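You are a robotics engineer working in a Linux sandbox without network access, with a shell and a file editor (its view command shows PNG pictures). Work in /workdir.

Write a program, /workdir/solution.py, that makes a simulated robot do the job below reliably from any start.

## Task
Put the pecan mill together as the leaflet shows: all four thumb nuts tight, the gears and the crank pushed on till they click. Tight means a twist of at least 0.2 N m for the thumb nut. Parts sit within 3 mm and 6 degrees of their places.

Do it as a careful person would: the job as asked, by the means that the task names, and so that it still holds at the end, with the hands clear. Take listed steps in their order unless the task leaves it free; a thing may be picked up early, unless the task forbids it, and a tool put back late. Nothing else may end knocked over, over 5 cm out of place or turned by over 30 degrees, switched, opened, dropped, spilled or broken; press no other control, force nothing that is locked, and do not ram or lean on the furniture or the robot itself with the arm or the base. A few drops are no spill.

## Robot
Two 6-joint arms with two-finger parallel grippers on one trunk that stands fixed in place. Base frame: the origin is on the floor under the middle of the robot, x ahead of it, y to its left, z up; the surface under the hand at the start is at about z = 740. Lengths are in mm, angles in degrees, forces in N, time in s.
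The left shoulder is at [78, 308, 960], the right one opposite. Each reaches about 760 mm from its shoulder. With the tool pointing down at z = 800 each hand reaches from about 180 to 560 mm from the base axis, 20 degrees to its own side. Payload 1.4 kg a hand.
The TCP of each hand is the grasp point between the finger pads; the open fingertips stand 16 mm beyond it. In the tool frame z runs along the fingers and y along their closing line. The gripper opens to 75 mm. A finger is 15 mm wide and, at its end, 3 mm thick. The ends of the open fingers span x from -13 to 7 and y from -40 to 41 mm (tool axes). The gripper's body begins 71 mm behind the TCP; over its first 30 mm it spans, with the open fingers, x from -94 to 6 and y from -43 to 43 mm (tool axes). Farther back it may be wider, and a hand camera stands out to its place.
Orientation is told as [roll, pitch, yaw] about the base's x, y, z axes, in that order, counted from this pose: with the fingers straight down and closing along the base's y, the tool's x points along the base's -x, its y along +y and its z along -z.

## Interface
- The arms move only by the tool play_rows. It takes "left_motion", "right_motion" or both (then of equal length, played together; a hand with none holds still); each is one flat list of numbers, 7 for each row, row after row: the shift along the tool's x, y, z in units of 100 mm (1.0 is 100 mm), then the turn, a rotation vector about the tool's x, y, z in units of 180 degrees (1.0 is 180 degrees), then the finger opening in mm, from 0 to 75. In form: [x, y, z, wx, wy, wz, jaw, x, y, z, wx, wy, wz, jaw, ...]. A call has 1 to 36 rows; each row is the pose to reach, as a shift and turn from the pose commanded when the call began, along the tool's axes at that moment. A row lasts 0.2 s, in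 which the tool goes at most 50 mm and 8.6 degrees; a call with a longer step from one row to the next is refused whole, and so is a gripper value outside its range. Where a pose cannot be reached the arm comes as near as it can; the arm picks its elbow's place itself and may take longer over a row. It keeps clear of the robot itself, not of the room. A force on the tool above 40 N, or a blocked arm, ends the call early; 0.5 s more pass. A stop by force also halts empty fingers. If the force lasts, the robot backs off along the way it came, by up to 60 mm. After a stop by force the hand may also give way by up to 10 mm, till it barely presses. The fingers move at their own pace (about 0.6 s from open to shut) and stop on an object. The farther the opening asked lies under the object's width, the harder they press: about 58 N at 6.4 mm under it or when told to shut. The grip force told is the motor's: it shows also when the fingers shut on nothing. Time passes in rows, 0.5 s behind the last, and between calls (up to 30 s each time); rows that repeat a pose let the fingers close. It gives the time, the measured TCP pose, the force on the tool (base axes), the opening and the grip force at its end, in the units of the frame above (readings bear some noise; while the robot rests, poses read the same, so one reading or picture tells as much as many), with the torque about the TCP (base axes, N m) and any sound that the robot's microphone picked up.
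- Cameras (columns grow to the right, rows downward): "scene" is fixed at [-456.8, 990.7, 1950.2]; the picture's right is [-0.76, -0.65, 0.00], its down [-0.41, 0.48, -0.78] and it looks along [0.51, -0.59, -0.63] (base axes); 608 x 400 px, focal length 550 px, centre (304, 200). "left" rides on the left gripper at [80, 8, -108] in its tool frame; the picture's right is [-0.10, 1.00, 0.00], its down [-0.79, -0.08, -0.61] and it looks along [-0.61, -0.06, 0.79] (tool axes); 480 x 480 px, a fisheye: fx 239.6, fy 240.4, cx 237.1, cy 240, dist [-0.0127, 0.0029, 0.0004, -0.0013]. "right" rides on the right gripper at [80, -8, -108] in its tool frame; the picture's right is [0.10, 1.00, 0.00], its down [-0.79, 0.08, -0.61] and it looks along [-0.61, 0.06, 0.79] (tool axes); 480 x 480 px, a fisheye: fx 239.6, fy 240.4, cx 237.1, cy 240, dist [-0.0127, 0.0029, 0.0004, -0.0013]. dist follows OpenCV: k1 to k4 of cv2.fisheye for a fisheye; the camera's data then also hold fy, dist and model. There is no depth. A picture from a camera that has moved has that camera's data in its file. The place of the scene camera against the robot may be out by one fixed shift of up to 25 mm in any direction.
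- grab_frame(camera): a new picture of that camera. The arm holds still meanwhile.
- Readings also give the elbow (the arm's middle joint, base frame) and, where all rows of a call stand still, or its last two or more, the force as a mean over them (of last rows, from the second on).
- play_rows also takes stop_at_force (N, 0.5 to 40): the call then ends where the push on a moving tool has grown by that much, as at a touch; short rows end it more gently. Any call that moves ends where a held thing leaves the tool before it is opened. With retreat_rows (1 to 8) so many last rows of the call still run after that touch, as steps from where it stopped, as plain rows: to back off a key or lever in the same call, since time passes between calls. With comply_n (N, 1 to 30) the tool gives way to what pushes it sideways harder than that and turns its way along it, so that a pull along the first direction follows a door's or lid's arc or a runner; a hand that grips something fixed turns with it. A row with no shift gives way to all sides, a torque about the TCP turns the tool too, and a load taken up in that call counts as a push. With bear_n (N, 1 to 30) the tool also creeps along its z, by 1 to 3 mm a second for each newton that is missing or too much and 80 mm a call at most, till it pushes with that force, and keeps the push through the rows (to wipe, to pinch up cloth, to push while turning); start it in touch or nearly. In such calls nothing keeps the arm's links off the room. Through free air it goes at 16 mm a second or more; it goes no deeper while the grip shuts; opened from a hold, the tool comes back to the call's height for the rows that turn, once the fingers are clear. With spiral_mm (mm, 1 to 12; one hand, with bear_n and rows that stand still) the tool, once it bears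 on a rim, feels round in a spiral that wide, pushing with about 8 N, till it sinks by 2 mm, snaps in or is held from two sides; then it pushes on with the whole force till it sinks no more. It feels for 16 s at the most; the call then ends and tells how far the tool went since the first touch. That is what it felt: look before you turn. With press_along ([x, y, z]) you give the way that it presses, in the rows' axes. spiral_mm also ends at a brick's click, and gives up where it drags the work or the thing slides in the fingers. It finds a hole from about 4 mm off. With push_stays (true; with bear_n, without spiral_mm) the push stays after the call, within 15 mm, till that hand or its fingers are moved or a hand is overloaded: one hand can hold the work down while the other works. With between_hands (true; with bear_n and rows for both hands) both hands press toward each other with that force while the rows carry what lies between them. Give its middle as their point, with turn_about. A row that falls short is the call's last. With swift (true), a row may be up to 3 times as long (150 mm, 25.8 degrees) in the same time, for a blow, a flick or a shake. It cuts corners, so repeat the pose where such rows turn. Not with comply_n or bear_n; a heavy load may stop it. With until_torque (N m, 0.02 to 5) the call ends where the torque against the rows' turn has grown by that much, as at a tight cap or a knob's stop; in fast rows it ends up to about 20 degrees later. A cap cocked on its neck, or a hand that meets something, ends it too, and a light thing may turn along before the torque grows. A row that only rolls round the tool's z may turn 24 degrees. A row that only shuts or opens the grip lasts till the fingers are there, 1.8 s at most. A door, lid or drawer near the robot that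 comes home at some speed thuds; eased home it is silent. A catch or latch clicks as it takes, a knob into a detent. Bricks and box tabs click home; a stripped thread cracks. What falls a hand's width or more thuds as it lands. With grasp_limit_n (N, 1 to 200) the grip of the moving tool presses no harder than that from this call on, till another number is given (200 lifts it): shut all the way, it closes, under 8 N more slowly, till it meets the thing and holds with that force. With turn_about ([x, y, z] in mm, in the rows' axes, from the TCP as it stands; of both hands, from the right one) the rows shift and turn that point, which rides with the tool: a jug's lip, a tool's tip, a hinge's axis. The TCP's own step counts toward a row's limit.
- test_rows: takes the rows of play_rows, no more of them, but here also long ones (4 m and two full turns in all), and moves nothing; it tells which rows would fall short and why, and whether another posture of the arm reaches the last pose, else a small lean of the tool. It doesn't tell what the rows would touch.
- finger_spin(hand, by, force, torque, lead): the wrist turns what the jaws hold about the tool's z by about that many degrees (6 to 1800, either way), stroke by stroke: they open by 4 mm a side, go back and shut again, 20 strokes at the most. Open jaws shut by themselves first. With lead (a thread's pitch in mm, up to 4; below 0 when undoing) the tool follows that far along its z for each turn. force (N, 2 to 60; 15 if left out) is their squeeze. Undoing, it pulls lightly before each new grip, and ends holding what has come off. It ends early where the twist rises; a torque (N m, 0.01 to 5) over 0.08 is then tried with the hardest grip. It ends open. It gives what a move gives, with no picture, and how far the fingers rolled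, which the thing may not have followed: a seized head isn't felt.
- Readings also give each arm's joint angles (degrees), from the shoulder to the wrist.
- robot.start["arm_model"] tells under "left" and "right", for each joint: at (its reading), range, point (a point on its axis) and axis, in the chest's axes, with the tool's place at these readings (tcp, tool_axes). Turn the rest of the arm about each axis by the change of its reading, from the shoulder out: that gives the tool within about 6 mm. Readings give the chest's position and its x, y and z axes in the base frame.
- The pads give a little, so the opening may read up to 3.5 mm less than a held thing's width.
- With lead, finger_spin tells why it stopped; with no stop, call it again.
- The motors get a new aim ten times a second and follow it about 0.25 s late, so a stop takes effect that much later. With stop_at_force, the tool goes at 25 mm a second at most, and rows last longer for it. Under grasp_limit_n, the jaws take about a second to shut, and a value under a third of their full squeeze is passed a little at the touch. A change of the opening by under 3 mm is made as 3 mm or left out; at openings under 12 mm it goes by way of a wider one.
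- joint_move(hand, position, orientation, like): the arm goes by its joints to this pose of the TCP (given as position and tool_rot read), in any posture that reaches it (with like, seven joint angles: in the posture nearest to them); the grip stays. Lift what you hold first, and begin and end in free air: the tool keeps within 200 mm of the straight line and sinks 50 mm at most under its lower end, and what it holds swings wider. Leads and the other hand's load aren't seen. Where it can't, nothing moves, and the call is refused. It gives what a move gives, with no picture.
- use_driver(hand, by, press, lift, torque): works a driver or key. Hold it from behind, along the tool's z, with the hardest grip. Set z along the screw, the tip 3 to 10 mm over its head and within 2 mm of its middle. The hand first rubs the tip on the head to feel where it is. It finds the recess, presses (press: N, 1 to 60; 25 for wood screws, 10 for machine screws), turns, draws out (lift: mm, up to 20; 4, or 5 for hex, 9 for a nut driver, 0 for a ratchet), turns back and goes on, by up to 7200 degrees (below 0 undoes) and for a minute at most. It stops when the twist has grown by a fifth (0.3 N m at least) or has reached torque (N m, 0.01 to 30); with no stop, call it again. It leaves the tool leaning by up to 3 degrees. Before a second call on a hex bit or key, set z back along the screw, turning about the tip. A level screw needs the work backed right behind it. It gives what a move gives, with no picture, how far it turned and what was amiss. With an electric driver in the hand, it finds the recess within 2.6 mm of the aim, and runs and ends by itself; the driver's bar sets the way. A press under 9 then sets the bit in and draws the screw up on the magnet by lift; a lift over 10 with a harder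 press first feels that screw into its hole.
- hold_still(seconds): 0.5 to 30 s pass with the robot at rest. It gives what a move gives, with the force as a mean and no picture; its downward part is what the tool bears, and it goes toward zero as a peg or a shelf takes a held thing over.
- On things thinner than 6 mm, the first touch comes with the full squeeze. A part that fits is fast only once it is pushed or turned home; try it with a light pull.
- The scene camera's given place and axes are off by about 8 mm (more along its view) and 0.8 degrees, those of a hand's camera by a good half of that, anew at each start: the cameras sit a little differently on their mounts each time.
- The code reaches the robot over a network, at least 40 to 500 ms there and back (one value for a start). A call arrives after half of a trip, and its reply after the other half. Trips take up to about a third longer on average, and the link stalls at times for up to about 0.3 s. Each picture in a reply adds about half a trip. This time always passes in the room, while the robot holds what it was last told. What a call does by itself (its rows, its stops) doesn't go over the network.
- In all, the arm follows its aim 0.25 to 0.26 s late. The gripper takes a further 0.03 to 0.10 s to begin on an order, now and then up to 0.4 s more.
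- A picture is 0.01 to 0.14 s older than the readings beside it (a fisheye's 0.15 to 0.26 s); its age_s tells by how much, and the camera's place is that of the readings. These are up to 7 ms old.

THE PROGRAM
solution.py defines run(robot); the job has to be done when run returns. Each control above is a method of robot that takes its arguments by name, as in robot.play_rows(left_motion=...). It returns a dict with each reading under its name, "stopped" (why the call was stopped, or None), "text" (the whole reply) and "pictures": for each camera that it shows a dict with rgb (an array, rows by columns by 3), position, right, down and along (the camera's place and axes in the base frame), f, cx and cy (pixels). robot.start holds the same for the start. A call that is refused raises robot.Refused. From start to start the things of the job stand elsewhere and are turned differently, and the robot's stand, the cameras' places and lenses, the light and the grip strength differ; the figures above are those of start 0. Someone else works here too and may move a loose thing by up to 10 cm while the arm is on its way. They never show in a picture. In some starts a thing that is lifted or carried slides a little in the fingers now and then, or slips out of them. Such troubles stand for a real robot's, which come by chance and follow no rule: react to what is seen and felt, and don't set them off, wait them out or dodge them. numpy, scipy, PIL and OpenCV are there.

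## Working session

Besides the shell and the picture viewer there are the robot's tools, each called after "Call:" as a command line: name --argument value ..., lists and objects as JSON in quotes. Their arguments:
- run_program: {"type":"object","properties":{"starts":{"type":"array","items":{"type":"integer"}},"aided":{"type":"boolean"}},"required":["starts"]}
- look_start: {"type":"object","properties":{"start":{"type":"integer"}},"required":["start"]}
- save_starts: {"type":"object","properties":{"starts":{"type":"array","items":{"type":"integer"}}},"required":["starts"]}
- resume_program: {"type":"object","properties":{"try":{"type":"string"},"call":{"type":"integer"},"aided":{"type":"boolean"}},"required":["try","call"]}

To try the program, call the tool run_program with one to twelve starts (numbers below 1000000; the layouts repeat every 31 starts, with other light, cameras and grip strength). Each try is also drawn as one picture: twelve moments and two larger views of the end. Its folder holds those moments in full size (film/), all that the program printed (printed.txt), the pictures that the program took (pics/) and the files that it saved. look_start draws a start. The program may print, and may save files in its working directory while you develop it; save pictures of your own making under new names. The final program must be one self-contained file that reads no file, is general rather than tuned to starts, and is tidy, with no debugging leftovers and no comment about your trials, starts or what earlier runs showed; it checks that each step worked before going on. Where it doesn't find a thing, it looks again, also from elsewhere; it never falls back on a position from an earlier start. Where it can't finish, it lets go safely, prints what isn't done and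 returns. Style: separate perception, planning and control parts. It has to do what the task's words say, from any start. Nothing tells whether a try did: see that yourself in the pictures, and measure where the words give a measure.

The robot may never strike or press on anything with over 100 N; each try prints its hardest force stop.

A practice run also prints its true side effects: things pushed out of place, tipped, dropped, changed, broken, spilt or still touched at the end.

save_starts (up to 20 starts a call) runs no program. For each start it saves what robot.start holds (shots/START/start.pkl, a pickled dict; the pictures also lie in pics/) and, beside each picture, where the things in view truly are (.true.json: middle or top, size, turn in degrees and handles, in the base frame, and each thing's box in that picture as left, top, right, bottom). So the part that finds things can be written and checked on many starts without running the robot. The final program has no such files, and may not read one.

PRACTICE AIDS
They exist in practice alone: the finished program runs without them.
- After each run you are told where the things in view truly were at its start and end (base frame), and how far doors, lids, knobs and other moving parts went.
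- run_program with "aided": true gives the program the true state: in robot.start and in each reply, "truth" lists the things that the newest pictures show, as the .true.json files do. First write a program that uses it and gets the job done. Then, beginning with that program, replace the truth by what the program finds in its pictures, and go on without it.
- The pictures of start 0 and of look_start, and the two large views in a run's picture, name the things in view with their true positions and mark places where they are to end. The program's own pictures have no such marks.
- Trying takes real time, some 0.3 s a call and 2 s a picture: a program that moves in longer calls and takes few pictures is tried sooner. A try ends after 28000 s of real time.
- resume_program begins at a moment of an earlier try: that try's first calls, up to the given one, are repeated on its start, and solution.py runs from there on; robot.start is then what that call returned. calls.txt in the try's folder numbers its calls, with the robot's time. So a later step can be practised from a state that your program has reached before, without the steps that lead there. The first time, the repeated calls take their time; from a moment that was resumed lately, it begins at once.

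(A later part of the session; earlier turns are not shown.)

```bash
cd /workdir; cat src/64_handling.py
```

```text
# ---------------------------------------------------------------- control: picking up, laying down, handing over

EMPTY = 0.6  # fingers that shut farther hold nothing
SURE = 0.78  # the match at which a part counts as seen where it is expected


def has_hold(hand, width):
    return max(EMPTY, width - 5.5) < hand.width < width + 3.5


def check_hold(hand, view):
    """Measures how a part sits in the fingers. True if it has slid in them; trouble if there is no telling how."""
    hold = hand.hold
    if hand.width < EMPTY:
        raise Trouble(f"the {hold.kind.name} is no longer in the {hand.name} hand")
    tool, match, slid = sight_held(view, hold.kind, hold.taken, hold.doubt, [0.75, *hold.matches][-1])
    log("  held", round(match, 2), "SLID" * slid, pose_step(inv(hold.taken) @ tool), "w", hand.width)  #D
    if slid or match < 0.5: note(view, f"held {match:.2f}", (hold.kind.shape, inv(tool @ hand.arm.mount), [view.hand]))  #D
    hold.matches.append(match)
    unlike = match < max(0.24, 0.55 * max(hold.matches)) * 0.75 ** hold.part.put_back
    may_lean = slid and hold.kind.small and len(hold.matches) > 1 and hold.part.put_back < 3
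    hold.lost = unlike or may_lean or not has_hold(hand, hold.grip.width)
    if hold.lost:
        raise Trouble(f"the {hold.kind.name} sits askew in the {hand.name} hand")
    hold.grip = hold.grip._replace(tool=tool)
    if slid:
        hold.taken, hold.doubt = tool, 2.0
    return slid


def close_in(shop, pick, doubt, sure, screens=()):
    """Brings the open fingers up to a part, looking twice on the way. Gives the pose at which they are to shut."""
    hand, part, planned = shop.hand(pick.arm), pick.part, pick.part.place
    relative = inv(planned) @ pick.place @ pick.grip.tool
    approach, things = -55 * (planned @ relative)[:3, 2], shop.bench.things(part) + list(screens)
    shop.go(hand, shift(*approach) @ planned @ relative, pick.jaw)
    for last in (False, True):
        view = hand.look()
        seen, match = sight_part(view, part.kind, part.place, things, doubt + shop.calibration.doubt(view, part.place))
        log("  see", part.kind.name, round(match, 2), pose_step(inv(part.place) @ seen))  #D
        if match < (0.8 * sure if last else sure):
            raise PartAstray(part)
        part.place = grounded(part.kind, seen)
        if part in shop.bench.loose and gap(planned, seen)[0] > 12:
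            raise Trouble(f"the {part.kind.name} lies a little elsewhere")
        if not last:
            hand.glide(shift(*0.27 * approach) @ seen @ relative, pace=8)
    return seen @ relative


def venture(shop, pick):
    """Closes in on a lying part and notes the attempt. A poorer match will do for one that has been looked for again."""
    part, sure = pick.part, SURE * 0.85 ** min(pick.part.strikes, 2)
    part.tried.append(pick.place @ pick.grip.tool)
    return close_in(shop, pick, part.doubt, sure)


def feel_down(shop, pick, tool, relative):
    """Lowers the open fingers round a small part till they touch it or the bench, and gives the pose at which they are to shut.

    A picture tells in which direction the part lies, and the touch how far off. The touch may shift the part.
    """
    hand, kind, place, jaw = shop.hand(pick.arm), pick.part.kind, tool @ inv(relative), pick.grip.width + 10
    room, ray = headroom(kind, tool @ inv(pick.grip.tool), tool, jaw), unit((place - hand.tool @ hand.arm.mount)[:3, 3])
    if room is None:
        return tool
    hand.arrive(shift(z=8 - room) @ tool, -4 * Z, 1.5)
    hand.glide(shift(z=-5 - room) @ tool, pace=1.5, force=-1.2 * Z, jaw=jaw)
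    higher = (hand.tool - tool)[2, 3] + room + 0.5
    log("  touch", room, round(higher, 1), (hand.tool - tool)[:2, 3], ray)  #D
    place = shift(*higher * ray[:2] * ray[2] / (ray[2] ** 2 + 0.12), higher) @ place
    hand.glide(shift(z=7) @ hand.tool, pace=3)
    seen, match = sight_part(hand.look(), kind, place, shop.bench.things(pick.part), bench_doubt(place, 4, 0.4, 2, 1))
    log("  see again", round(match, 2), (seen - place)[:3, 3])  #D
    tool = (seen if match > 0.7 else place) @ relative
    hand.arrive(tool, -5 * Z, 1.2)
    return tool


def seize(hand, pick, tool):
    """Shuts the fingers on a part if they have come round it. Gives by how much they miss their pose."""
    if gap(hand.tool, tool)[0] > 2.5:
        hand.glide(tool, pace=3)
    if gap(hand.tool, tool)[0] > 2.5 and not pick.part.kind.small:
        hand.arrive(tool, 8 * tool[:3, 2], 1.5)
    if np.all(abs(pose_step(inv(tool) @ hand.tool)[:3]) < (5, 7, 9)):
        there = hand.tool
        hand.grip(0)
        for _ in range(2):
            if hand.width > pick.grip.width + 3.5:  # the fingertips have met something wider beyond the spot
                log("  too wide", hand.width, pose_step(inv(tool) @ there))  #D
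                hand.grip(pick.jaw)
                hand.glide(there @ shift(z=-4), pace=2)
                there, tool = hand.tool, tool @ shift(z=-2)
                hand.grip(0)
        log("  shut", pose_step(inv(tool) @ there), "w", hand.width)  #D
        if has_hold(hand, pick.grip.width):
            return pose_step(inv(tool) @ there)
    log("  missed", pose_step(inv(tool) @ hand.tool))  #D
    hand.grip(pick.jaw)
    hand.withdraw(55)
    raise Trouble(f"the fingers have missed the {pick.part.kind.name}")


def take(shop, pick):
    """Picks a part up from the bench."""
    log("take", pick.part.kind.name, pick.part.place[:3, 3].round(), pick.arm.side, "cost", round(pick.cost, 1), "jaw", pick.jaw, "z", (pick.place @ pick.grip.tool)[:3, 2])  #D
    hand, part = shop.call(pick.arm), pick.part
    relative = inv(part.place) @ pick.place @ pick.grip.tool
    tool = venture(shop, pick)
    if part.kind.small:
        tool = feel_down(shop, pick, tool, relative)
    hand.hold = Hold(hand.arm, part, pick.grip, seize(hand, pick, tool))
    shop.bench.loose.remove(part)
    shop.bench.handled.add(part.kind)
    hand.glide(shift(z=40) @ hand.arm.tool(hand.goal), pace=6)
    check_hold(hand, hand.look())
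    part.tried.pop()
    return hand


def let_go(hand, slack=SEAT_SLACK + 2):
    """Opens the fingers where they are, without a jerk."""
    width, hand.hold = max(hand.hold.grip.width, hand.width), None
    hand.relax()
    hand.grip(min(OPEN, width + slack))


def lay_down(shop, hand, place):
    log("lay", hand.hold.kind.name, place[:3, 3].round())  #D
    hold = hand.hold
    shop.go(hand, shift(z=40) @ place @ hold.grip.tool)
    if check_hold(hand, hand.look()):
        raise Trouble(f"the {hold.kind.name} has slid in the fingers")
    hand.glide(shift(z=4) @ place @ hold.grip.tool)
    hand.glide(shift(z=-1) @ place @ hold.grip.tool, pace=1.5, force=-1.2 * Z)
    log("  down", pose_step(inv(place) @ hand.tool @ inv(hold.grip.tool)))  #D
    let_go(hand, PICK_SLACK)
    hold.part.place = place
    shop.bench.loose.append(hold.part)
    hand.withdraw(55)


def hand_over(shop, giver, put):
    log("hand over", giver.hold.kind.name, "to grip", put.taker.grip.width)  #D
    shop.go(giver, put.place @ giver.hold.grip.tool)
    if check_hold(giver, giver.look()):
        raise Trouble(f"the {giver.hold.kind.name} has slid in the fingers")
    taker, offered = shop.other(giver), Part(giver.hold.kind, giver.tool @ inv(giver.hold.grip.tool))
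    pick = put.taker._replace(part=offered, place=offered.place @ inv(put.place) @ put.taker.place)
    tool = close_in(shop, pick, spread(3, 3, 3, 2, 2, 2), 0.55, [(hand_shape(round(giver.width)), giver.tool)])
    taker.hold = Hold(taker.arm, giver.hold.part, pick.grip, seize(taker, pick, tool))
    taker.hold.doubt = 2.0
    taker.relax()
    let_go(giver, 8)
    giver.withdraw()
    shop.park(giver)
    check_hold(taker, taker.look())


def holder(shop):
    return next((hand for hand in shop.hands if hand.hold), None)


def set_aside(shop, hand, mill, kept_free):
    """Lays a held part down where it is out of the way."""
    put = plan_aside(shop.arms, shop.bench, [hand.hold], mill, kept_free, -1.0)
    if not put.hold:
        raise Trouble(f"there is no room for the {hand.hold.kind.name}")
    lay_down(shop, hand, put.place)


def put_back(shop, hand):
    """Lays a part down by touch, however it sits in the fingers: where it was if that can be. Then it is looked for."""
    hold, bench = hand.hold, shop.bench
    log("put back", hold.kind.name)  #D
    hold.grip, hold.lost = hold.meant, True
    homes = hold.part.place @ hold.kind.turns
    strains = bench_strains(hand.arm, [hold.grip], homes, bench.obstacles(), least=-3.0)[0]
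    home = homes[strains.argmin()]
    if strains.min() == np.inf or not has_hold(hand, hold.grip.width):
        put = plan_aside(shop.arms, bench, [hold], bench.mill, footprint((LANE, bench.mill)), -3.0)
        home = put.place if put.hold else home if strains.min() < np.inf else plan_drop(hold, bench)
        if home is None:
            raise Trouble(f"there is no room for the {hold.kind.name}")
    shop.go(hand, shift(z=45) @ home @ hold.grip.tool)
    for height in range(36, -10, -9):
        hand.glide(tool := shift(z=height) @ home @ hold.grip.tool, pace=3)
        if (hand.tool - tool)[2, 3] > 8:
            break
    let_go(hand, PICK_SLACK + 6)
    hand.withdraw(55)
    shop.search([home[:3, 3]])
    for part in bench.loose:
        if part.kind is hold.kind:
            part.put_back = hold.part.put_back + 1


def move_aside(shop, part, mill, kept_free):
    """Moves a loose part out of the way, if a hand can. The mill is to stand at a place."""
    for clutter in (shop.bench.clutter, []):
        holds = any_picks(shop.arms, part, shop.bench.obstacles(part) + clutter)
        put = plan_aside(shop.arms, shop.bench, holds, mill, kept_free) if holds else NO_PUT
        if put.hold:
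            set_aside(shop, take(shop, put.hold), mill, kept_free)
            return True
    return False


def regrasp(shop, hand, seat):
    bench = shop.bench
    bench.spurned.append((hand.arm, hand.hold.meant))
    onward = onward_costs(shop.arms, seat, bench)
    for clutter in (bench.clutter, []):
        put = plan_regrasp(shop.arms, bench, [hand.hold], onward, bench.obstacles() + clutter, -1.0)
        if put.hold:
            return hand_over(shop, hand, put) if put.taker else lay_down(shop, hand, put.place)
    raise Trouble(f"the {seat.kind.name} cannot be taken anew")


def rake_in(shop, part):
    """Draws a part that no hand can take over the bench, with shut fingers on its top. False if that cannot be either."""
    rake = plan_rake(shop.arms, shop.bench, part)
    if rake:
        log("rake", part.kind.name, part.place[:3, 3].round(), rake.arm.side, round(rake.cost, 1), rake.step, "z", rake.tool[:3, 2])  #D
        hand, grip = shop.call(rake.arm), Grip(inv(part.place) @ shift(z=RAKE_HOVER) @ rake.tool, 0, 0)
        above = venture(shop, Pick(0, rake.arm, grip, part, part.place, 0))
        hand.arrive(above, -6 * Z, 2)
        hand.glide(shift(z=-RAKE_HOVER - 8) @ above, pace=1.5, force=-1.2 * Z)
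        tool = shift(z=(hand.tool - above)[2, 3]) @ above
        log("  rake down", round((hand.tool - above)[2, 3] + RAKE_HOVER, 1))  #D
        hand.lean(tool, -2.2 * Z)
        hand.glide(shift(*rake.step) @ tool, pace=2, force=-2.2 * Z + unit(rake.step))
        log("  raked", (hand.tool - tool)[:3, 3])  #D
        hand.glide(shift(*rake.step + 30 * Z) @ tool)
        hand.withdraw(30)
        shop.bench.loose.remove(part)
        shop.search([part.place[:3, 3] + 0.7 * rake.step])
    return bool(rake)


def make_way(shop, seat):
    """Does something about a part that no hand can bring to its seat."""
    bench = shop.bench
    parts = [part for part in bench.loose if part.kind is seat.kind]
    if seat_costs(shop.arms, seat, bench.mill, bench.obstacles(*bench.loose))[:, seat.kind.handy | (seat.kind is CRANK)].min() == np.inf:
        raise OutOfReach(f"no hand reaches the {seat.kind.name}'s place")
    blocker = find_blocker(shop.arms, bench, seat)
    near = [(Shape([barrel(110, (0, 1))]), upright(part.place)) for part in parts]
    kept_free = np.any([footprint(thing) for thing in near + [(LANE, bench.mill)]], axis=0)
    part = parts[shop.chance.integers(len(parts))]
    if blocker and move_aside(shop, blocker, bench.mill, kept_free):
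        return
    if any_picks(shop.arms, part, bench.obstacles(part)):
        raise OutOfReach(f"no hand can bring the {seat.kind.name} to its place")
    if part.strikes > 3 and (part in hemmed_in(shop.arms, bench) or part.strikes > 5 and gap(part.place, bench.mill)[0] < 200):
        part.tried.clear()
        raise OutOfReach(f"the mill keeps the hands from the {seat.kind.name}")
    if not rake_in(shop, part):
        part.tried.append(part.place)
        raise PartAstray(part)


def fetch(shop, seat):
    """Gets a part into a hand with a grip that can seat it. Gives the hand, and the part's place in the mill's axes."""
    bench, regrasps = shop.bench, 0
    for _ in range(12):
        hand = holder(shop)
        if hand and hand.hold.kind is not seat.kind:
            set_aside(shop, hand, bench.mill, footprint((LANE, bench.mill)))
        elif hand:
            stop = best_stop(hand.hold, seat, bench)
            if stop is not None:
                return hand, stop
            if (regrasps := regrasps + 1) > 3:
                break
            regrasp(shop, hand, seat)
        elif not any(part.kind is seat.kind for part in bench.loose):
            shop.search([])
            if not any(part.kind is seat.kind for part in bench.loose):
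                raise Trouble(f"the {seat.kind.name} is not to be found")
        elif pick := plan_fetch(shop.arms, bench, seat):
            take(shop, pick)
        else:
            make_way(shop, seat)
    raise OutOfReach(f"no good grip on the {seat.kind.name} is to be had")
```

```bash
cd /workdir; cat src/66_fitting.py
```

```text
# ---------------------------------------------------------------- control: work on the mill

DRAG_FORCE, DRAG_RADIUS = 9.0, 0.075  # the frame's friction on the bench (N), and how far from its middle that acts (m)
DRAG_GIVE = 6.0  # mm by which the arm and the grip give way in a drag


def grasp_mill(shop, hand, tool, jaw, back):
    """Shuts a hand on the mill at a pose in its axes, coming from so far back. Gives the mill's place as that hand sees it."""
    planned = shop.bench.mill
    shop.go(hand, planned @ tool @ shift(z=-back), jaw)
    mill = shop.look_at_mill(hand, hand.look())
    if gap(planned, mill)[0] > 15:
        raise Trouble("the mill stands a little elsewhere")
    hand.arrive(mill @ tool @ shift(z=6 - back), 6 * (mill @ tool)[:3, 2], 2.5)
    hand.glide(mill @ tool, pace=3)
    log("  grasp mill", pose_step(inv(mill @ tool) @ hand.tool))  #D
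    hand.grip(0)
    if hand.width < EMPTY:
        raise Trouble("the fingers have missed the mill")
    return mill


def drag(shop, way):
    """Slides the frame along a way, or along as much of it as one grip allows. False if no grip allows any."""
    bench = shop.bench
    arm, grip, count = plan_drag(shop.arms, bench, way, bench.clutter)
    if not arm:
        arm, grip, count = plan_drag(shop.arms, bench, way, [])
    if not arm:
        return False
    log("drag", arm.side, grip.width, count, len(way), "to", way[count - 1][:2, 3].round(), round(yaw_of(way[count - 1])))  #D
    hand = shop.call(arm)
    bench.tried[MILL].append(grip.tool)
    held = inv(upright(grasp_mill(shop, hand, grip.tool, grip.width + DRAG_SLACK, DRAG_HOVER))) @ hand.tool
    places = [blend(a, b, share) for a, b in zip(way, way[1:count]) for share in (0.5, 1)]
    far, wide = gap(*places[-2:])
    beyond, extra = blend(*places[-2:], 1 + DRAG_GIVE / (far + 1.3 * wide + 0.5)), np.zeros(3)
    places += [beyond] * 5
    try:
        for here, there in zip([way[0]] + places, places):
            if here is not there:
                step, angle = (there - here)[:3, 3] / 1000, np.radians(wrap(yaw_of(there) - yaw_of(here)))
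                rate = np.hypot(np.linalg.norm(step), DRAG_RADIUS * angle) + 1e-6
                force = DRAG_FORCE * step / rate
                torque = DRAG_FORCE * DRAG_RADIUS ** 2 * angle / rate + np.cross(-there[:3, :3] @ held[:3, 3] / 1000, force)[2]
            pull = force + np.r_[extra[:2], 6.0]
            hand.lean(there @ held, pull, (torque + extra[2]) * Z + np.cross(-0.025 * Z, pull))
            rise = (hand.tool - there @ held)[2, 3]
            miss = np.r_[(there @ held - hand.tool)[:2, 3], wrap(yaw_of(there) - yaw_of(hand.tool @ inv(held)))]
            extra = np.clip(0.95 * extra + miss * (0.15, 0.15, 0.06) * (2 if there is beyond else 1), (-12, -12, -1.2), (12, 12, 1.2))
            log("  drag", miss, round(rise, 1), extra, hand.read("force"), hand.width, true_mill_now(shop))  #D
            if np.linalg.norm(miss[:2]) > 60:
                raise Trouble("the mill does not follow the hand")
            if rise > 10:  # it begins to tip
                hand.lean(shift(z=-rise) @ shift(*-0.1 * rise * force) @ hand.tool, np.zeros(3))
                break
            if there is beyond and np.linalg.norm(miss * (1, 1, 1.3)) < 3.5:
                break
    finally:
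        bench.mill = upright(hand.tool @ inv(held))
        hand.release(grip.width + DRAG_SLACK, DRAG_HOVER)
    bench.tried[MILL].pop()
    bench.mill = upright(shop.look_at_mill(hand, hand.look(), 8, 3))
    return True


def stand_mill(shop):
    """Stands the frame where the hands reach all its seats, and clears the room round it."""
    bench, goal, drags, reconsidered = shop.bench, None, 0, False
    for _ in range(16):
        if holder(shop):
            set_aside(shop, holder(shop), bench.mill, footprint((LANE, bench.mill)))
        drags *= goal is not None
        shove = plan_shove(shop.arms, bench, goal, drags)
        if not shove:
            raise Trouble("there is no place for the mill within reach")
        goal = shove.way[-1]
        log("shove", goal[:2, 3].round(), round(yaw_of(goal)), len(shove.way), [p.kind.name for p in shove.in_the_way])  #D
        for part in dict.fromkeys(shove.in_the_way + stranded(shop.arms, bench, goal, bench.loose)):
            if not move_aside(shop, part, goal, shove.kept_free) and part in shove.in_the_way:
                bench.fixed.append(part)
        if any(part in bench.fixed for part in shove.in_the_way):
            goal = None
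        elif sum(gap(bench.mill, goal)) < 0.1:
            if reconsidered or not hemmed_in(shop.arms, bench):
                return
            goal, reconsidered = None, True
        elif (drags := drags + 1) > 5 or not drag(shop, shove.way):
            bench.shunned.append(goal)
            goal = None
    raise Trouble("the mill does not come to its place")


HOPS = (0, 3, -3, 6, 0, -6)  # mm toward the camera, which tells a held part's distance the least


class Insertion:
    """A held part on its way into a seat."""

    def __init__(self, hand, seat, mill, stop):
        self.hand, self.seat, self.grip = hand, seat, hand.hold.grip.tool
        self.goal, self.out, self.probes = mill @ stop, mill[:3, :3] @ seat.out, 0
        self.across = unit(np.cross(self.out, (self.goal @ self.grip @ hand.arm.mount - self.goal)[:3, 3] + 0.1 * X))

    @property
    def short(self):
        return self.out @ (self.hand.tool @ inv(self.grip) - self.goal)[:3, 3]

    def move_to(self, short):
        self.hand.glide(shift(*short * self.out) @ self.goal @ self.grip, pace=2.5)

    def probe(self, hop, short):
        """Hops aside and feels round in a spiral, pressing lightly and twisting to and fro. True if the part sinks."""
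        step, shares = hop * np.cross(self.across, self.out), np.linspace(0, 1, 27)[1:]
        place = shift(*step + short * self.out) @ self.goal
        if self.probes:
            self.hand.glide(shift(*4 * self.out) @ self.hand.tool, shift(*4 * self.out) @ place @ self.grip, pace=2)
        places = [pose(place[:3, 3] + 4.5 * r * turn(self.out, angle) @ self.across,
                       turn(self.out, self.seat.twist * r * np.sin(np.radians(1.7 * angle))) @ place[:3, :3])
                  for r, angle in zip(np.sqrt(shares) * np.minimum(1, 13 * (1 - shares)), 810 * shares + 110 * self.probes)]
        self.hand.follow(self.hand.arm.joints(np.array(places) @ self.grip), -min(1.7 + 0.4 * self.probes, 3) * self.out)
        self.probes += 1
        log("  probe", hop, round(self.short, 1), self.goal[:3, :3].T @ (self.hand.tool @ inv(self.grip) - shift(*short * self.out) @ self.goal)[:3, 3])  #D
        if self.short < short - 3:
            self.goal = shift(*step) @ self.goal
        return self.short < short - 3

    def feel_in(self):
        """Lets the part in along its way, feeling round wherever it catches. True if it gets there."""
        for _ in range(30):
            aim = max(self.short - 8, -3)
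            self.move_to(aim)
            short = self.short
            log("  in", round(aim, 1), round(short, 1), self.goal[:3, :3].T @ (self.hand.tool @ inv(self.grip) - shift(*short * self.out) @ self.goal)[:3, 3])  #D
            if short > max(aim + 4, 2):
                for hop in HOPS[:max(10 - self.probes, 0)]:
                    if self.probe(hop, short):
                        break
                    if self.seat.kind is not NUT and self.is_in():
                        return True
                else:
                    break
            elif aim == -3:
                break
        return self.is_in()

    def is_in(self):
        """A picture tells the depth too roughly to show that a part has gone onto a stud or a shaft."""
        return self.short < self.seat.play and (self.seat not in NUT_SEATS + PRESS_SEATS or self.is_captive())

    def is_captive(self):
        """True if the part stays where it is when it is pushed lightly to all sides."""
        here, sides = self.hand.tool, np.array([self.across, np.cross(self.across, self.out)])
        ends = []
        for side in (sides[0], -sides[0], sides[1], -sides[1]):
            self.hand.glide(shift(*8 * side) @ here, pace=3)
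            ends.append((self.hand.tool - here)[:3, 3] @ side)
        forth, back = np.reshape(ends, (2, 2)).T
        log("  captive", forth, back, round(self.short, 1))  #D
        self.hand.glide(shift(*(forth - back) / 2 @ sides) @ here, pace=3)
        return max(forth + back) < (7 if self.seat.kind is NUT else 9)

    def draw_out(self):
        """Draws the part back out with a light pull. False if it sticks."""
        while (short := self.short) < self.seat.lead - 4:
            with suppress(Trouble):
                self.move_to(min(short + 10, self.seat.lead + 3))
            log("  out", round(self.short, 1))  #D
            if self.short < short + 2:
                return False
        return True


def take_aim(shop, hand):
    """Measures the held part and the mill in one picture, and gives the mill's place."""
    view = hand.look()
    if check_hold(hand, view):
        raise Trouble(f"the {hand.hold.kind.name} has slid in the fingers")
    return shop.look_at_mill(hand, view)


def look_from_aside(shop, hand, mill):
    """Lets the other hand measure a held part against the mill. A hand's own camera tells its distance and lean but roughly."""
    hold, helper, bench = hand.hold, shop.other(hand), shop.bench
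    place, fingers = hand.tool @ inv(hold.grip.tool), (hand_shape(round(hand.width)), hand.tool)
    spot = apply(place, hold.kind.shape.centre)
    choices = shop.vantages(helper, spot, CLOSE, bench.things())
    rays = spot - (helper.arm.tool(choices) @ helper.arm.mount)[:, :3, 3]
    merits = abs(unit(rays) @ hand.tool[:3, 1]) - np.linalg.norm(rays, axis=1) / 600
    for joints in choices[np.argsort(-merits)[:30:10]]:
        with suppress(NoWay, Stopped):
            shop.go(helper, joints, SLIM)
            view = helper.look()
            there, mill_match = sight_mill(view, bench, shop.calibration, [(hold.kind.shape, place), fingers])
            tool, match = sight_grip(view, hold.kind, hold.grip.tool, there @ inv(mill) @ hand.tool, fingers[0], bench.things())
            log("  aside", round(merits.max(), 2), round(mill_match, 2), round(match, 2), pose_step(inv(hold.grip.tool) @ tool))  #D
            if mill_match > 0.45 and match > 0.75:
                hold.grip, hold.taken, hold.doubt = hold.grip._replace(tool=tool), tool, 0.3
                break
    shop.park(helper)


def insert(shop, hand, seat, stop):
    """Brings a held part to its stop, and gives that insertion."""
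    hold, mill, mouth = hand.hold, shop.bench.mill, seat.lead * seat.out
    log("insert", seat.kind.name, hand.name, "z", (mill @ stop @ hold.grip.tool)[:3, 2])  #D

    def out_by(step):
        return mill @ shift(*step) @ stop @ hold.grip.tool

    shop.go(shop.call(hand.arm), out_by(seat.hover))
    for again in range(3):
        mill = take_aim(shop, hand)
        if again or hold.doubt > 1:
            look_from_aside(shop, hand, mill)
        hand.arrive(out_by(0.7 * mouth + 0.3 * seat.hover), 0.7 * mill[:3, :3] @ (mouth - seat.hover))
        mill = take_aim(shop, hand)
        hand.glide(out_by(0.2 * mouth + 0.8 * seat.hover), out_by(mouth), pace=3)
        log("  mouth", apply(inv(mill) @ hand.tool @ inv(hold.grip.tool), seat.kind.shape.centre), true_seat(shop, seat, shift(*mouth) @ stop))  #D
        insertion = Insertion(hand, seat, mill, stop)
        with suppress(Trouble):
            if insertion.feel_in():
                return insertion
        if hand.width < EMPTY:
            raise PartAstray(Part(seat.kind, mill @ stop))
        if not insertion.draw_out() and insertion.short < seat.play + 3:
            return insertion
        hand.glide(out_by(seat.hover), pace=3)
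    hold.lost = True
    raise Awkward(f"the {seat.kind.name} does not go in")


def look_at_seat(shop, view, seat, wanted):
    """The mill's place in a picture, and the step from a wanted place to a part that has been put in, if that shows."""
    bench = shop.bench
    mill = shop.look_at_mill(shop.hand(view.arm), view)
    seen, match = sight_part(view, seat.kind, mill @ bench.seated[seat], bench.things(seat), spread(2, 3, 3, 2, 2, 2))
    log("  confirm", seat.kind.name, round(match, 2), pose_step(inv(mill @ wanted) @ seen), true_seat(shop, seat, wanted))  #D
    return mill, pose_step(inv(mill @ wanted) @ seen) if match > {NUT: 0.72, LID: 0.98}.get(seat.kind, 0.6) else None


def shows_seated(shop, seat, hand=None):
    """Whether a part that has been let go shows in its seat: from where a hand is, or else from elsewhere."""
    bench, left = shop.bench, shop.bench.seated[seat]
    limits = {NUT: (4, 4, 4, 5, 5), LID: (3, 3, 3, 3, 3)}.get(seat.kind, (5, 5, 9, 90, 90))

    def sits(view):
        for stop in [seat.place, left] if seat.kind is CRANK else [left]:  # a crank swings down
            bench.seated[seat] = stop
            with suppress(MillAstray):
                offset = look_at_seat(shop, view, seat, stop)[1]
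                if offset is not None and (seat is BOX_START or np.all(abs(offset[:5]) < limits)):
                    return True
        return False

    return bool(hand and sits(hand.look())) or any(map(sits, shop.gaze_near((bench.mill @ left)[:3, 3], 5)))


def lies_askew(shop, seat):
    """Whether a part shows on the mill near its seat. If so, it is noted as a loose part."""
    bench = shop.bench
    for view in shop.gaze_near((bench.mill @ seat.place)[:3, 3], 5, CLOSE):
        mill = shop.look_at_mill(shop.hand(view.arm), view)
        seen, match = max((sight_part(view, seat.kind, mill @ seat.place @ turned, bench.things(), spread(10, 10, 4, 6, 6, 8))
                           for turned in SPINS[:6]), key=lambda sight: sight[1])
        log("  askew", round(match, 2), pose_step(inv(mill @ seat.place) @ seen), true_seat(shop, seat, seat.place))  #D
        if match > 1.05:
            bench.add(seat.kind, bench.mill @ inv(mill) @ seen)
            return True
    return False


def confirm(shop, seat, hand=None):
    """Makes sure that a part which has been felt to go into its seat has stayed there."""
    if not shows_seated(shop, seat, hand):
        stop = shop.bench.seated.pop(seat)
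        if seat is LID_SEAT and lies_askew(shop, seat):
            raise Trouble("the lid lies askew on the hopper")
        shop.search([(shop.bench.mill @ stop)[:3, 3]])
        if seat.kind not in shop.lacking():
            raise Trouble(f"the {seat.kind.name} has not stayed in its place")
        print(f"The {seat.kind.name} has been felt to go in; no picture shows it there, and none elsewhere.")
        log("UNSEEN", seat.kind.name)  #D
        shop.bench.seated[seat] = stop


def put_in(shop, seat):
    """Fetches a part, brings it into its seat and lets it go there."""
    if seat in shop.bench.seated:
        return confirm(shop, seat)
    hand, stop = fetch(shop, seat)
    shop.link.heard = ""
    insertion = insert(shop, hand, seat, stop)
    if seat in PRESS_SEATS:
        press_home(shop, insertion)
        stop = shift(*-3 * seat.out) @ stop
    dev_askew(shop, hand, seat)  #D
    shop.bench.seated[seat], shop.bench.turned[seat] = stop, 0.0
    let_go(hand)
    hand.withdraw()
    confirm(shop, seat, hand)


def box_shows_home(shop, views):
    offsets = [look_at_seat(shop, view, BOX_START, BOX_SEAT.place)[1] for view in views]
    return abs(np.median([offset[1] for offset in offsets if offset is not None] or [np.inf])) < 2


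def slide_box_home(shop):
    """Pushes the catch box all the way in with both fingertips, steering it to the middle."""
    bench = shop.bench
    if BOX_START not in bench.seated:
        put_in(shop, BOX_START)
    costs = onward_costs(shop.arms, BOX_PUSH, bench, BOX_START)
    if costs.min() == np.inf:
        raise OutOfReach("no hand reaches the catch box's front")
    side, k = np.unravel_index(costs.argmin(), costs.shape)
    hand, push = shop.call(shop.arms[side]), BOX_PUSH.kind.grips[k]
    log("push", hand.name, (bench.mill @ push.tool)[:3, 2], round(costs.min(), 1))  #D
    shop.go(hand, bench.mill @ shift(*BOX_PUSH.hover) @ BOX_SEAT.place @ push.tool, push.width + SEAT_SLACK)
    mill, offset = look_at_seat(shop, hand.look(), BOX_START, BOX_SEAT.place)
    if offset is None:
        offset = pose_step(inv(BOX_SEAT.place) @ bench.seated[BOX_START])
    way = [mill @ shift(share * offset[0], y) @ BOX_SEAT.place @ push.tool for share, y in ((1, offset[1]), (0, -6), (0, 2))]
    hand.glide(*way, pace=3)
    hand.lean(way[-1], 4.5 * mill[:3, 1])
    left = -(inv(mill) @ hand.tool @ inv(push.tool) - BOX_SEAT.place)[1, 3]
    if push.width < 0 and left < -12:  # the shut fingers have slid off the knob, onto the box's front
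        left += KNOB_OUT
    if left > -7:
        bench.seated[BOX_START] = shift(y=-max(left, 0)) @ BOX_SEAT.place
    hand.withdraw(35)
    log("  pushed", round(left, 1))  #D
    if not (-7 < left < 2.5 or box_shows_home(shop, [hand.look()])
            or box_shows_home(shop, shop.gaze_near((mill @ BOX_SEAT.place)[:3, 3] - 45 * mill[:3, 1], 4, CLOSE))):
        bench.spurned.append((hand.arm, push))
        raise Awkward("the catch box does not slide home")
    bench.seated[BOX_SEAT] = bench.seated.pop(BOX_START)


def press_against(shop, insertion, brace):
    """Pushes a part on, harder and harder, while the other hand holds the mill at a pose in its axes, if one is given."""
    hand, helper, out = insertion.hand, shop.other(insertion.hand), insertion.out
    try:
        if brace is not None:
            grasp_mill(shop, helper, brace, BRACE_JAW, 50)
        steady = helper.tool
        for again in range(2):
            if again:
                insertion.probe(0, insertion.short)
            home = shift(*-3 * out) @ hand.tool
            for force in range(8, 18 if brace is None else 36, 4):
                if brace is not None and force % 8 == 0:
                    helper.lean(steady, bracing(-(force + 2) * out))
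                hand.lean(home, -force * out)
                log("  press", force, brace is not None, (hand.tool - home)[:3, 3], hand.read("force"), (helper.tool - steady)[:3, 3], shop.link.heard)  #D
                if shop.link.clicked:
                    return
            hand.relax()
            helper.relax()
    finally:
        hand.relax()
        if helper.jaw in (0, BRACE_JAW) and brace is not None:
            helper.release(BRACE_JAW)


def press_home(shop, insertion):
    """Pushes a held gear or crank on till it clicks, while the other hand steadies the mill by its hopper."""
    hand, helper, failure = insertion.hand, shop.other(insertion.hand), OutOfReach
    hand.relax()
    choices = plan_braces(helper.arm, shop.bench.mill, hand.arm, hand.tool)
    log("  braces", len(choices), "short", round(insertion.short, 1), shop.link.heard)  #D
    for brace in choices[:5:2] + [None]:
        if not shop.link.clicked and failure is OutOfReach:
            with suppress(Trouble):
                press_against(shop, insertion, brace)
                failure = OutOfReach if brace is None else Awkward
    if not shop.link.clicked:
        with suppress(Trouble):
            shop.park(helper)
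        if insertion.draw_out():
            hand.hold.lost = True
            raise failure(f"the {hand.hold.kind.name} does not click")
        print(f"The {hand.hold.kind.name} holds against a pull, but no click has been heard.")


NUT_PITCH, NUT_RISE, TIGHT = 1.1, 7.0, 0.3  # mm a turn; mm from the thread's start to the plate; N m
LIGHT_JAW = 23.5  # holds a nut lightly enough to slip on it when it is snug


class Strokes:
    """Clockwise strokes on a nut, through some of a sweep's poses."""

    def __init__(self, hand, seat, mill, sweep, turned):
        self.hand, self.axis, self.tools, self.at, self.turned = hand, mill @ seat.place, mill @ sweep.tools, sweep.entry, turned
        self.deeper = 0.0  # mm by which the fingers reach beyond their poses

    @property
    def height(self):
        """How far the nut has yet to come down, by the count of its turns."""
        return max(0.0, NUT_RISE - NUT_PITCH * self.turned)

    def make(self, first, last, jaw, anew=True):
        """Goes back with open fingers, if anew, and then forth. Gives the twist at the end, or None if the fingers have slipped off."""
        tools = shift(z=self.height) @ self.tools @ shift(z=self.deeper)
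        way, low = [self.hand.arm.joints(shift(z=-dip) @ tools) for dip in (0, 3 * (jaw == LIGHT_JAW))]
        back = [self.at, *np.linspace(self.at, first, abs(self.at - first) + 1, dtype=int)] * anew
        shut, forth = [first] * anew * (1 if jaw else 3), [*range(first + 1, last + 1), last]
        try:
            self.hand.follow([*way[back + shut], *low[forth]], jaw=[SWEEP_JAW] * len(back) + [jaw] * len(shut + forth))
        except Stopped:
            self.at = int(abs(way - self.hand.joints).max(axis=1).argmin())
            return None
        self.at, self.turned = last, self.turned + (jaw < SWEEP_JAW) * (last - first) * SWEEP_STEP / 360
        return self.hand.twist(self.axis)

    def run_down(self):
        """Turns the nut with a light grip till it is snug. Fingers that catch only its rim reach deeper."""
        idle = self.make(0, len(self.tools) - 1, SWEEP_JAW) or 0.0
        while self.turned < 8:
            twist = self.make(0, len(self.tools) - 1, LIGHT_JAW)
            log("  stroke", round(self.turned, 1), twist and round(twist - idle, 2), "w", self.hand.width)  #D
            slipped = twist is None or self.hand.width < LIGHT_JAW + 0.5
            if slipped and self.turned < 5.9 and self.deeper < 6:
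                self.deeper += 2
            elif slipped or twist - idle > 0.12 and self.turned > 5:
                return

    def tighten(self):
        """Turns the nut with the hardest grip, bit by bit, till it resists enough. True if it does."""
        firsts = range(0, len(self.tools) - 2, 2)
        idle = [self.make(first, first + 2, SWEEP_JAW, not first) or 0.0 for first in firsts]
        for _ in range(4):
            rises = []
            for first, free in zip(firsts, idle):
                twist = self.make(first, first + 2, 0, not first)
                log("  hard", first, round(self.turned, 1), twist and round(twist - free, 2), "w", self.hand.width, true_nut(DEV.shop, DEV.seat))  #D
                if twist is None or self.hand.width < 19:
                    return False
                rises.append(twist - free)
                if rises[-1] > 1.4 * TIGHT or min([0, *rises][-2:]) > TIGHT:
                    return True
        return False


def screw_down(shop, seat):
    """Runs a nut down its stud and tightens it."""
    bench = shop.bench
    if seat not in bench.seated:
        put_in(shop, seat)
    sweep = plan_sweep(shop.arms, seat, bench.mill, bench.obstacles(seat))
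    if not sweep.arm:
        raise OutOfReach("no hand can turn the thumb nut")
    hand, entry = shop.call(sweep.arm), sweep.tools[sweep.entry]
    log("screw", hand.name, len(sweep.tools), "tilt", round(np.degrees(np.arccos(-entry[2, 2]))))  #D
    DEV.shop, DEV.seat = shop, seat  #D
    shop.go(hand, bench.mill @ shift(z=SWEEP_HOVER) @ entry, SWEEP_JAW)
    mill = shop.look_at_mill(hand, hand.look())
    hand.arrive(mill @ shift(z=NUT_RISE + 13) @ entry, -8 * Z)
    mill = shop.look_at_mill(hand, hand.look())
    hand.glide(mill @ shift(z=NUT_RISE) @ entry, pace=2.5)
    strokes = Strokes(hand, seat, mill, sweep, bench.turned.get(seat, 0.0))
    try:
        strokes.run_down()
        tight = strokes.turned > 5 and strokes.tighten()
    finally:
        bench.turned[seat] = min(strokes.turned, 5.5)
        hand.relax()
        hand.grip(SWEEP_JAW)
        hand.glide(*(mill @ sweep.tools[np.linspace(strokes.at, sweep.entry, 6).round().astype(int)]),
                   mill @ shift(z=SWEEP_HOVER) @ entry, pace=8)
    bench.seated[seat] = shift(z=strokes.height) @ seat.place
    if not tight and not shows_seated(shop, seat, hand):
        raise PartAstray(Part(NUT, bench.mill @ bench.seated.pop(seat)))
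    if not tight:
        raise Awkward("the thumb nut does not come tight")
```

```bash
cd /workdir; diff -r src src_047 && echo same; cat src/54_millplan.py; cat src/70_job.py
```

```text
same
# ---------------------------------------------------------------- planning: where the mill should stand

Shove = namedtuple("Shove", "way in_the_way kept_free")
BASE = Shape([box((-100, 100), (-76, 64), (0, FLOOR))])
LANE = Shape([box((-45, 45), (-190, -76), (0, FLOOR))])  # where the catch box is brought in
DRAG_SLACK, DRAG_HOVER = 20, 68  # by how much the fingers open beyond the frame's wall, and how far back they are clear of it
HARD_SEATS = [*WHITE_SEATS, *ROLLER_SEATS, *PRESS_SEATS, BOX_PUSH, BOX_START, *BLUE_SEATS, *NUT_SEATS]


def first_seat(kind):
    return BOX_START if kind is BOX else next(seat for seat in LEAFLET if seat.kind is kind)


def within_reach(arms, mill, limit, done):
    """True if the hands get at all seats but those that are done, with some room to spare before the chest."""
    def obstacles(seat):
        return [(ROBOT, shift(x=10))] + before(seat, mill)[1:]

    done = [*done, BOX_START, BOX_PUSH] if BOX_SEAT in done else done
    return (all(seat_costs(arms, seat, mill, obstacles(seat))[:, seat.kind.handy | (seat.kind is CRANK)].min()
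                - grip_costs(seat.kind)[seat.serving].min() < limit for seat in HARD_SEATS if seat not in done)
            and all(plan_sweep(arms, seat, mill, obstacles(seat)).arm for seat in NUT_SEATS if PRESS_SEATS[0] not in done))


def stranded(arms, bench, mill, parts, margin=12.0):
    """Those of some loose parts that the mill, standing at a place or a margin nearer, will keep the hands from in their turn."""
    def kept_from(part):
        last = [first_seat(part.kind), *[seat for seat in LEAFLET if seat.kind is part.kind is not BOX]][-1]
        nearer = shift(*margin * unit((part.place - mill)[:3, 3] * (1, 1, 0))) @ mill
        return not any_picks(arms, part, before(last, nearer) + bench.cradles)

    return [part for part in parts if gap(part.place, mill)[0] < 300 and kept_from(part)]


def hemmed_in(arms, bench):
    """The loose parts that the hands would reach, but for the mill."""
    return [part for part in stranded(arms, bench, bench.mill, bench.loose, 0.0) if any_picks(arms, part, [(ROBOT, np.eye(4))] + bench.cradles)]


def plan_aside(arms, bench, holds, mill, kept_free, least=1.0):
    """Where to lay a part that must not stay where it is, with the mill to stand at a place."""
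    part = holds[0].part
    seat = first_seat(part.kind)
    onward = np.minimum(seat_costs(arms, seat, mill, before(seat, mill)), np.where(part.kind.handy, 6, np.inf))
    room = bench.room([part], kept_free)
    for clutter in (bench.clutter, []):
        obstacles = bench.obstacles(part) + before(seat, mill)[1:] + clutter
        put = plan_rest(arms, holds, onward, room, (part.place[:2, 3] + (380, 0)) / 2, obstacles, least)
        if put.hold:
            return put
    return NO_PUT


def stretch(mills):
    """By how much the mill stands too far from the shoulders, or its front too near the chest or averted, at a rough count."""
    def spans(*places):
        return np.array([[(mills @ place)[:, :2, 3] - arm_base(side)[:2] for place in places] for side in SIGNS])

    far = np.linalg.norm(spans(*[seat.place for seat in WHITE_SEATS + ROLLER_SEATS]), axis=-1).min(axis=0).max(axis=0)
    studs, front = spans(*[seat.place for seat in NUT_SEATS]), spans(shift(y=-300))[:, 0]
    behind = np.sum(unit(studs) * mills[:, :2, 0], axis=-1) * np.sign(STUDS)[:, :1]
    nuts = (np.linalg.norm(studs, axis=-1) - np.interp(behind, (-0.5, 0, 0.5), (600, 545, 475))).min(axis=0).max(axis=0)
    facing = np.sum(unit(front) * mills[:, :2, 1], axis=-1).max(axis=0)
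    return np.max([far - 525, nuts, 4 * (138 - front[0, :, 0]), -900 * (facing + 0.5), 4 * (350 - mills[:, 0, 3])], axis=0)


def flat_ways(start, goal):
    """Ways over the bench between two places: shifting and turning at once, or one after the other."""
    step, angle = goal[:3, 3] - start[:3, 3], wrap(yaw_of(goal) - yaw_of(start))
    shares = np.linspace(0, 1, int(np.linalg.norm(step) / 20 + abs(angle) / 10) + 2)
    late, early = np.clip(2 * shares - 1, 0, 1), np.clip(2 * shares, 0, 1)
    for shifts, turns in ((shares, shares), (early, late), (late, early)):
        way = np.tile(start, (len(shares), 1, 1))
        way[:, :3, 3] += shifts[:, None] * step
        way[:, :3, :3] = Rotation.from_rotvec(np.radians(angle * turns)[:, None] * Z).as_matrix() @ start[:3, :3]
        yield way


def flat_distance(shape, places, points):
    """For each place of an oblong shape, the distance of points on the bench from it."""
    local = (points - places[:, None, :2, 3]) @ places[:, :2, :2]
    return np.maximum(shape.corners[:, :2].min(0) - local, local - shape.corners[:, :2].max(0)).max(axis=-1)


def shoves(bench, goals, covered):
    """For each goal of the mill that nothing fixed bars, the cheapest way there with the parts that lie in it."""
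    barred = np.any([footprint(cradle) for cradle in bench.cradles] + [covered], axis=0)
    brink = distance_transform_edt(~bench.top) > 24 / CELL
    rims = [cells & ~cv2.erode(np.uint8(cells), np.ones((3, 3))).astype(bool) for cells in (barred, brink)]
    groups = [CELLS[rim][::2] for rim in rims] + [apply(part.place, part.kind.balls[::8, :3])[:, :2] for part in bench.loose]
    points, owner = np.vstack(groups), np.repeat(np.arange(len(groups)), [len(group) for group in groups])
    near = np.linalg.norm(points - bench.mill[:2, 3], axis=1) < 480
    points, owner = points[near], owner[near]
    needed = np.minimum(12, flat_distance(BASE, bench.mill[None], points)[0] - 2)
    in_lane = ~np.isin(owner, [1] + [2 + k for k, part in enumerate(bench.loose) if part.kind is BOX])
    for index, goal in enumerate(goals):
        lane = set(owner[in_lane & (flat_distance(LANE, goal[None], points)[0] < np.where(owner, 6, -6))])
        options = []
        for way in flat_ways(bench.mill, goal) if 0 not in lane else ():
            hit = lane | set(owner[flat_distance(BASE, way, points).min(axis=0) < needed])
            if not hit & ({0, 1} | {2 + k for k, part in enumerate(bench.loose) if part in bench.fixed}):
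                options.append((index, way, [bench.loose[k - 2] for k in hit]))
        if options:
            yield min(options, key=lambda option: len(option[2]))


def coverings(covered):
    """The cells that do not look bare: all of them, those in large patches, which cannot be mere glare, and none."""
    _, labels, patches, _ = cv2.connectedComponentsWithStats(np.uint8(covered))
    return covered, covered & (patches[labels, cv2.CC_STAT_AREA] * CELL ** 2 > 2000), covered & False


def shove_along(way, in_the_way):
    swept = [footprint((BASE, a), (BASE, b)) for a, b in zip(way, way[1:])] + [footprint((LANE, way[-1]))]
    return Shove(way, in_the_way, np.any(swept, axis=0))


def plan_shove(arms, bench, goal, drags):
    """A way for the mill to where the hands reach all its seats; it may also stay. After some drags to a goal, near it will do."""
    if goal is not None:
        far, wide = gap(bench.mill, goal)
        limit = 2.4 + 1.1 * drags if far > 6 or wide > 3 else 8
        there = far < 14 + 2 * drags and wide < 6 and within_reach(arms, bench.mill, limit, bench.seated)
        for covered in coverings(bench.covered):
            for _, way, in_the_way in shoves(bench, np.array([bench.mill, goal][not there:]), covered):
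                return shove_along(way, in_the_way)
    goals = np.array([bench.mill] + [flat_pose(x, y, yaw, TABLE) for x in range(360, 500, 15) for y in range(-250, 270, 25)
                                     for yaw in range(-225, 50, 15)])
    far, wide = gap(bench.mill, goals)
    costs = (far + wide > 0) + far / 150 + wide / 60 + np.maximum(stretch(goals) + 20, 0) / 20
    costs += sum(5 * (np.add(*gap(place, goals) * np.array([[1], [2]])) < 60) for place in bench.shunned)
    order = np.argsort(np.where(stretch(goals) < 20, costs, np.inf))[:1300]
    every, large, none = coverings(bench.covered)
    awkward = hemmed_in(arms, bench) + [part for part in bench.loose if part.kind in ROLLERS]
    for covered, limit, wary in ((every, 2.4, True), (large, 2.4, True), (large, 5, True), (large, 5, False), (none, 5, False)):
        options = sorted(shoves(bench, goals[order], covered), key=lambda option: costs[order[option[0]]] + 0.8 * len(option[2]))
        for _, way, in_the_way in options[:20]:
            if within_reach(arms, way[-1], limit, bench.seated) and not (wary and stranded(arms, bench, way[-1], awkward)):
                return shove_along(way, in_the_way)
    return None


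def plan_drag(arms, bench, way, clutter):
    """The arm and the grip that take the mill the farthest along a way, and how many of its places that covers."""
    best, obstacles = (np.inf, None, None, 0), [(ROBOT, np.eye(4))] + bench.things(*bench.seated)[1:] + clutter
    tools = np.array([grip.tool for grip in MILL.grips])
    tipping = max(abs(unit((inv(a) @ b)[:3, 3])[1]) for a, b in zip(way, way[1:])) * (tools[:, 2, 3] - 112) / 8
    extra = grip_costs(MILL) + tipping + repeat_costs(bench.tried[MILL], tools)
    for arm in arms:
        costs = strain(arm, backed(way[0] @ tools, (0, 20, 45, DRAG_HOVER)), 30, bench.obstacles() + clutter)
        for count in range(2, len(way) + 1):
            step = np.concatenate([(way[count - 2] @ tools)[:, None], backed(way[count - 1] @ tools, (0, 45))], axis=1)
            costs = np.maximum(costs, strain(arm, step, 30, obstacles, 4.0))
            rating = (costs + extra).min() - 10 * count / len(way)
            if rating < best[0]:
                best = rating, arm, MILL.grips[(costs + extra).argmin()], count
    return best[1:]
# ---------------------------------------------------------------- the job

def recover(shop, troubles):
    """Brings the hands and what is known of the bench in order again after a step has gone wrong in some ways."""
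    spots, bench, trouble = [], shop.bench, troubles[-1]
    if isinstance(trouble, PartAstray):
        bench.loose = [part for part in bench.loose if part is not trouble.part]
        spots.append(trouble.part.place[:3, 3])
    for hand in shop.hands:
        if hand.hold and hand.width < EMPTY:
            spots.append(hand.tool[:3, 3])
            hand.hold = None
        if not hand.hold and abs(hand.goal - PARK).max() > 5:
            if hand.jaw == 0:
                hand.grip(hand.width + 12)
            hand.withdraw(30)
    if isinstance(trouble, MillAstray):
        ways = shop.locate_mill([]).place @ SPINS[::12]  # seated parts hide what tells its front from its back
        bench.mill = ways[gap(bench.mill, ways)[1].argmin()]
    hand = holder(shop)
    if hand and len(troubles) % 3 == 0:
        bench.spurned.append((hand.arm, hand.hold.meant))
        hand.hold.lost = True
    if hand and (hand.hold.lost or not has_hold(hand, hand.hold.grip.width)):
        put_back(shop, hand)
    elif spots and shop.lacking():
        shop.search(spots)
    if isinstance(trouble, OutOfReach) or isinstance(trouble, Awkward) and sum(isinstance(t, Awkward) for t in troubles) % 2 == 0:
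        bench.shunned.append(bench.mill)
        stand_mill(shop)


def attempt(shop, step, *arguments):
    """Does a step, and tries again when it goes wrong."""
    troubles = []
    for hand in shop.hands:
        hand.bumps.clear()
    while len(troubles) < 12:
        try:
            if troubles and shop.bench:
                recover(shop, troubles)
            return step(shop, *arguments)
        except Trouble as trouble:
            troubles.append(trouble)
            print(f"Trying again: {trouble}.")
            log("TROUBLE", trouble, trace=True)  #D
    raise troubles[-1]


def steps():
    """The job's steps in the leaflet's order, each with what it is called."""
    yield "finding the parts", Shop.survey
    yield "standing the frame within reach", stand_mill
    for seat in LEAFLET:
        yield f"putting the {seat.kind.name} in", put_in, BOX_START if seat is BOX_SEAT else seat
        if seat is BOX_SEAT:
            yield "sliding the catch box home", slide_box_home
        if seat in NUT_SEATS:
            yield "tightening the thumb nut", screw_down, seat


def clear_away(shop):
    """Lays down what is still held, and takes the hands out of the way."""
    if holder(shop):
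        put_back(shop, holder(shop))
    for hand in shop.hands:
        shop.park(hand)


def run(robot):
    shop, left = Shop(robot), list(steps())
    shop, left = dev_begin(robot, shop, left)  #D
    try:
        while left:
            dev_step(shop, left)  #D
            if dev_attempt(shop, left): continue  #D
            attempt(shop, *left[0][1:])
            left.pop(0)
    except Trouble as trouble:
        print(f"Giving up: {trouble}. Not done: {'; '.join(step[0] for step in left)}.")
    try:
        attempt(shop, clear_away)
    except Trouble as trouble:
        print(f"The hands are not clear: {trouble}.")
    if not left:
        print("The mill is put together.")
    dev_end(shop)  #D
```

```bash
cd /workdir; grep -n "def plan_rake" -A48 src/52_transfer.py; cat dev/ed.py; cat mk.sh
```

```text
312:def plan_rake(arms, bench, part):
313-    """A stroke of a shut hand that, pressing on a part's top, draws it to where it can be picked up; or None."""
314-    shape, obstacles = part.kind.shape, bench.obstacles(part)
315-    tools = np.array([pose(summit(shape, part.place), turn(Z, yaw)) @ shift(7, 0, 2) @ spin(Y, 90 + slope) @ spin(Z, roll) @ shift(z=-15.5)
316-                      for yaw in range(0, 360, 15) for slope in (22, 28, 36, 45, 55) for roll in range(0, 360, 90)])
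317-    room, rakes = bench.room([part]), []
318-    for step in (length * turn(Z, angle) @ X for angle in range(0, 360, 30) for length in (45, 75)):
319-        lane = room[footprint((shape, part.place), (shape, shift(*step) @ part.place))].min()
320-        ways = shifted(tools, [0 * Z, step / 2, step, step + 30 * Z])
321-        ways = np.concatenate([backed(shift(z=RAKE_HOVER) @ tools, (55, 0)), ways], axis=1)
322-        for arm in arms:
323-            costs = strain(arm, ways, 0, obstacles) + repeat_costs(part.tried, tools)
324-            costs += tools[:, :3, 2] @ (2 * unit(step) - 3 * Z) + 12 / (lane + 4)
325-            rakes.append(Rake(costs.min(), arm, tools[costs.argmin()], step))
326-    rakes = [rake for rake in sorted(rakes, key=lambda rake: rake.cost) if rake.cost < np.inf]
327-    for plan in (picks, any_picks):
328-        for rake in rakes[:12]:
329-            if plan(arms, Part(part.kind, shift(*0.7 * rake.step) @ part.place), obstacles):
330-                return rake
331-    return next(iter(rakes), None)
332-
333-
334-def best_stop(hold, seat, bench):
335-    """The place in its seat, in the mill's axes, that a part is brought to the most easily as it is held; or None."""
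336-    if not seat.serves(hold.meant) or gap(hold.meant.tool, hold.grip.tool)[1] > 15 and seat in PRESS_SEATS:
337-        return None
338-    strains = sum(seat_strains(hold.arm, [grip], seat, bench.mill, bench.obstacles(), least=least)[0] / 2
339-                  for grip, least in ((hold.meant, -0.3), (hold.grip, -2.5)))
340-    hanging = 1 - seat.stops[:, 2, 1] if seat.kind is CRANK else 0
341-    return seat.stops[np.argmin(strains + hanging)] if strains.min() < np.inf else None
342-
343-
344-Sweep = namedtuple("Sweep", "rating arm tools entry")  # the hand comes down from above one of the poses
345-SWEEP_STEP, SWEEP_JAW, SWEEP_HOVER = 7.5, 34, 30
346-
347-
348-def plan_sweep(arms, seat, mill, obstacles):
349-    """The hand and its poses, in the mill's axes, for the best clockwise stroke on a nut that has come down."""
350-    best = Sweep(-np.inf, None, None, 0)
351-    turns = np.array([spin(Z, -angle) for angle in np.arange(0, 450, SWEEP_STEP)])
352-    for grip in [g for g in pinches((0, 0, 11), Y, 26, ((0, 0, 8.5),)) if g.tool[2, 2] < -0.7]:
353-        tools = seat.place @ turns @ grip.tool
354-        for arm in arms:
355-            strains, entries = [strain(arm, shifted(mill @ tools, np.outer(heights, Z)), SWEEP_JAW, obstacles, least)
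356-                                for heights, least in (((0, 8), 2.0), ((18, SWEEP_HOVER), 0.0))]
357-            smooth, run = abs(np.diff(arm.joints(mill @ tools), axis=0, prepend=0)).max(axis=1) < 4 * SWEEP_STEP, 0
358-            for k in range(len(tools)):
359-                run = (run * smooth[k] + 1) * np.isfinite(strains[k])
360-                length = min(run, 12)
import glob
def ed(old,new,count=1):
    hits=[f for f in glob.glob('/workdir/src/*.py')+['/workdir/dev/w.py'] if old in open(f).read()]
    assert len(hits)==1,(old[:60],hits)
    s=open(hits[0]).read(); assert count==0 or s.count(old)==count,(old[:60],s.count(old))
    open(hits[0],'w').write(s.replace(old,new))
def fn(name,new,indent=''):
    """replace a whole def/class by name"""
    import re
    pat=re.compile(r'^'+indent+r'(def|class) '+name+r'\b.*?(?=^\s*\n(?:\s*\n)*(?:'+(r' {0,%d}'%len(indent))+r')\S|\Z)',re.S|re.M)
    hits=[f for f in glob.glob('/workdir/src/*.py') if pat.search(open(f).read())]
    assert len(hits)==1,(name,hits)
    s=open(hits[0]).read(); assert len(pat.findall(s))==1,name
    open(hits[0],'w').write(pat.sub(lambda m:new.strip('\n')+'\n' if new.strip() else '',s))
#!/bin/bash
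# usage: mk.sh            -> final solution.py (debug lines stripped)
#        mk.sh w 'stmt'   -> dev build with dev/w.py and extra statements
cd /workdir
if [ $# = 0 ]; then (for f in src/*.py; do grep -v '  #D$' $f; echo; echo; done) | python3 -c "import sys;print(sys.stdin.read().rstrip())" > solution.py
else (for f in src/*.py; do cat $f; echo; echo; done; cat dev/$1.py; echo "$2") > solution.py; fi
python3 -m py_compile solution.py
```

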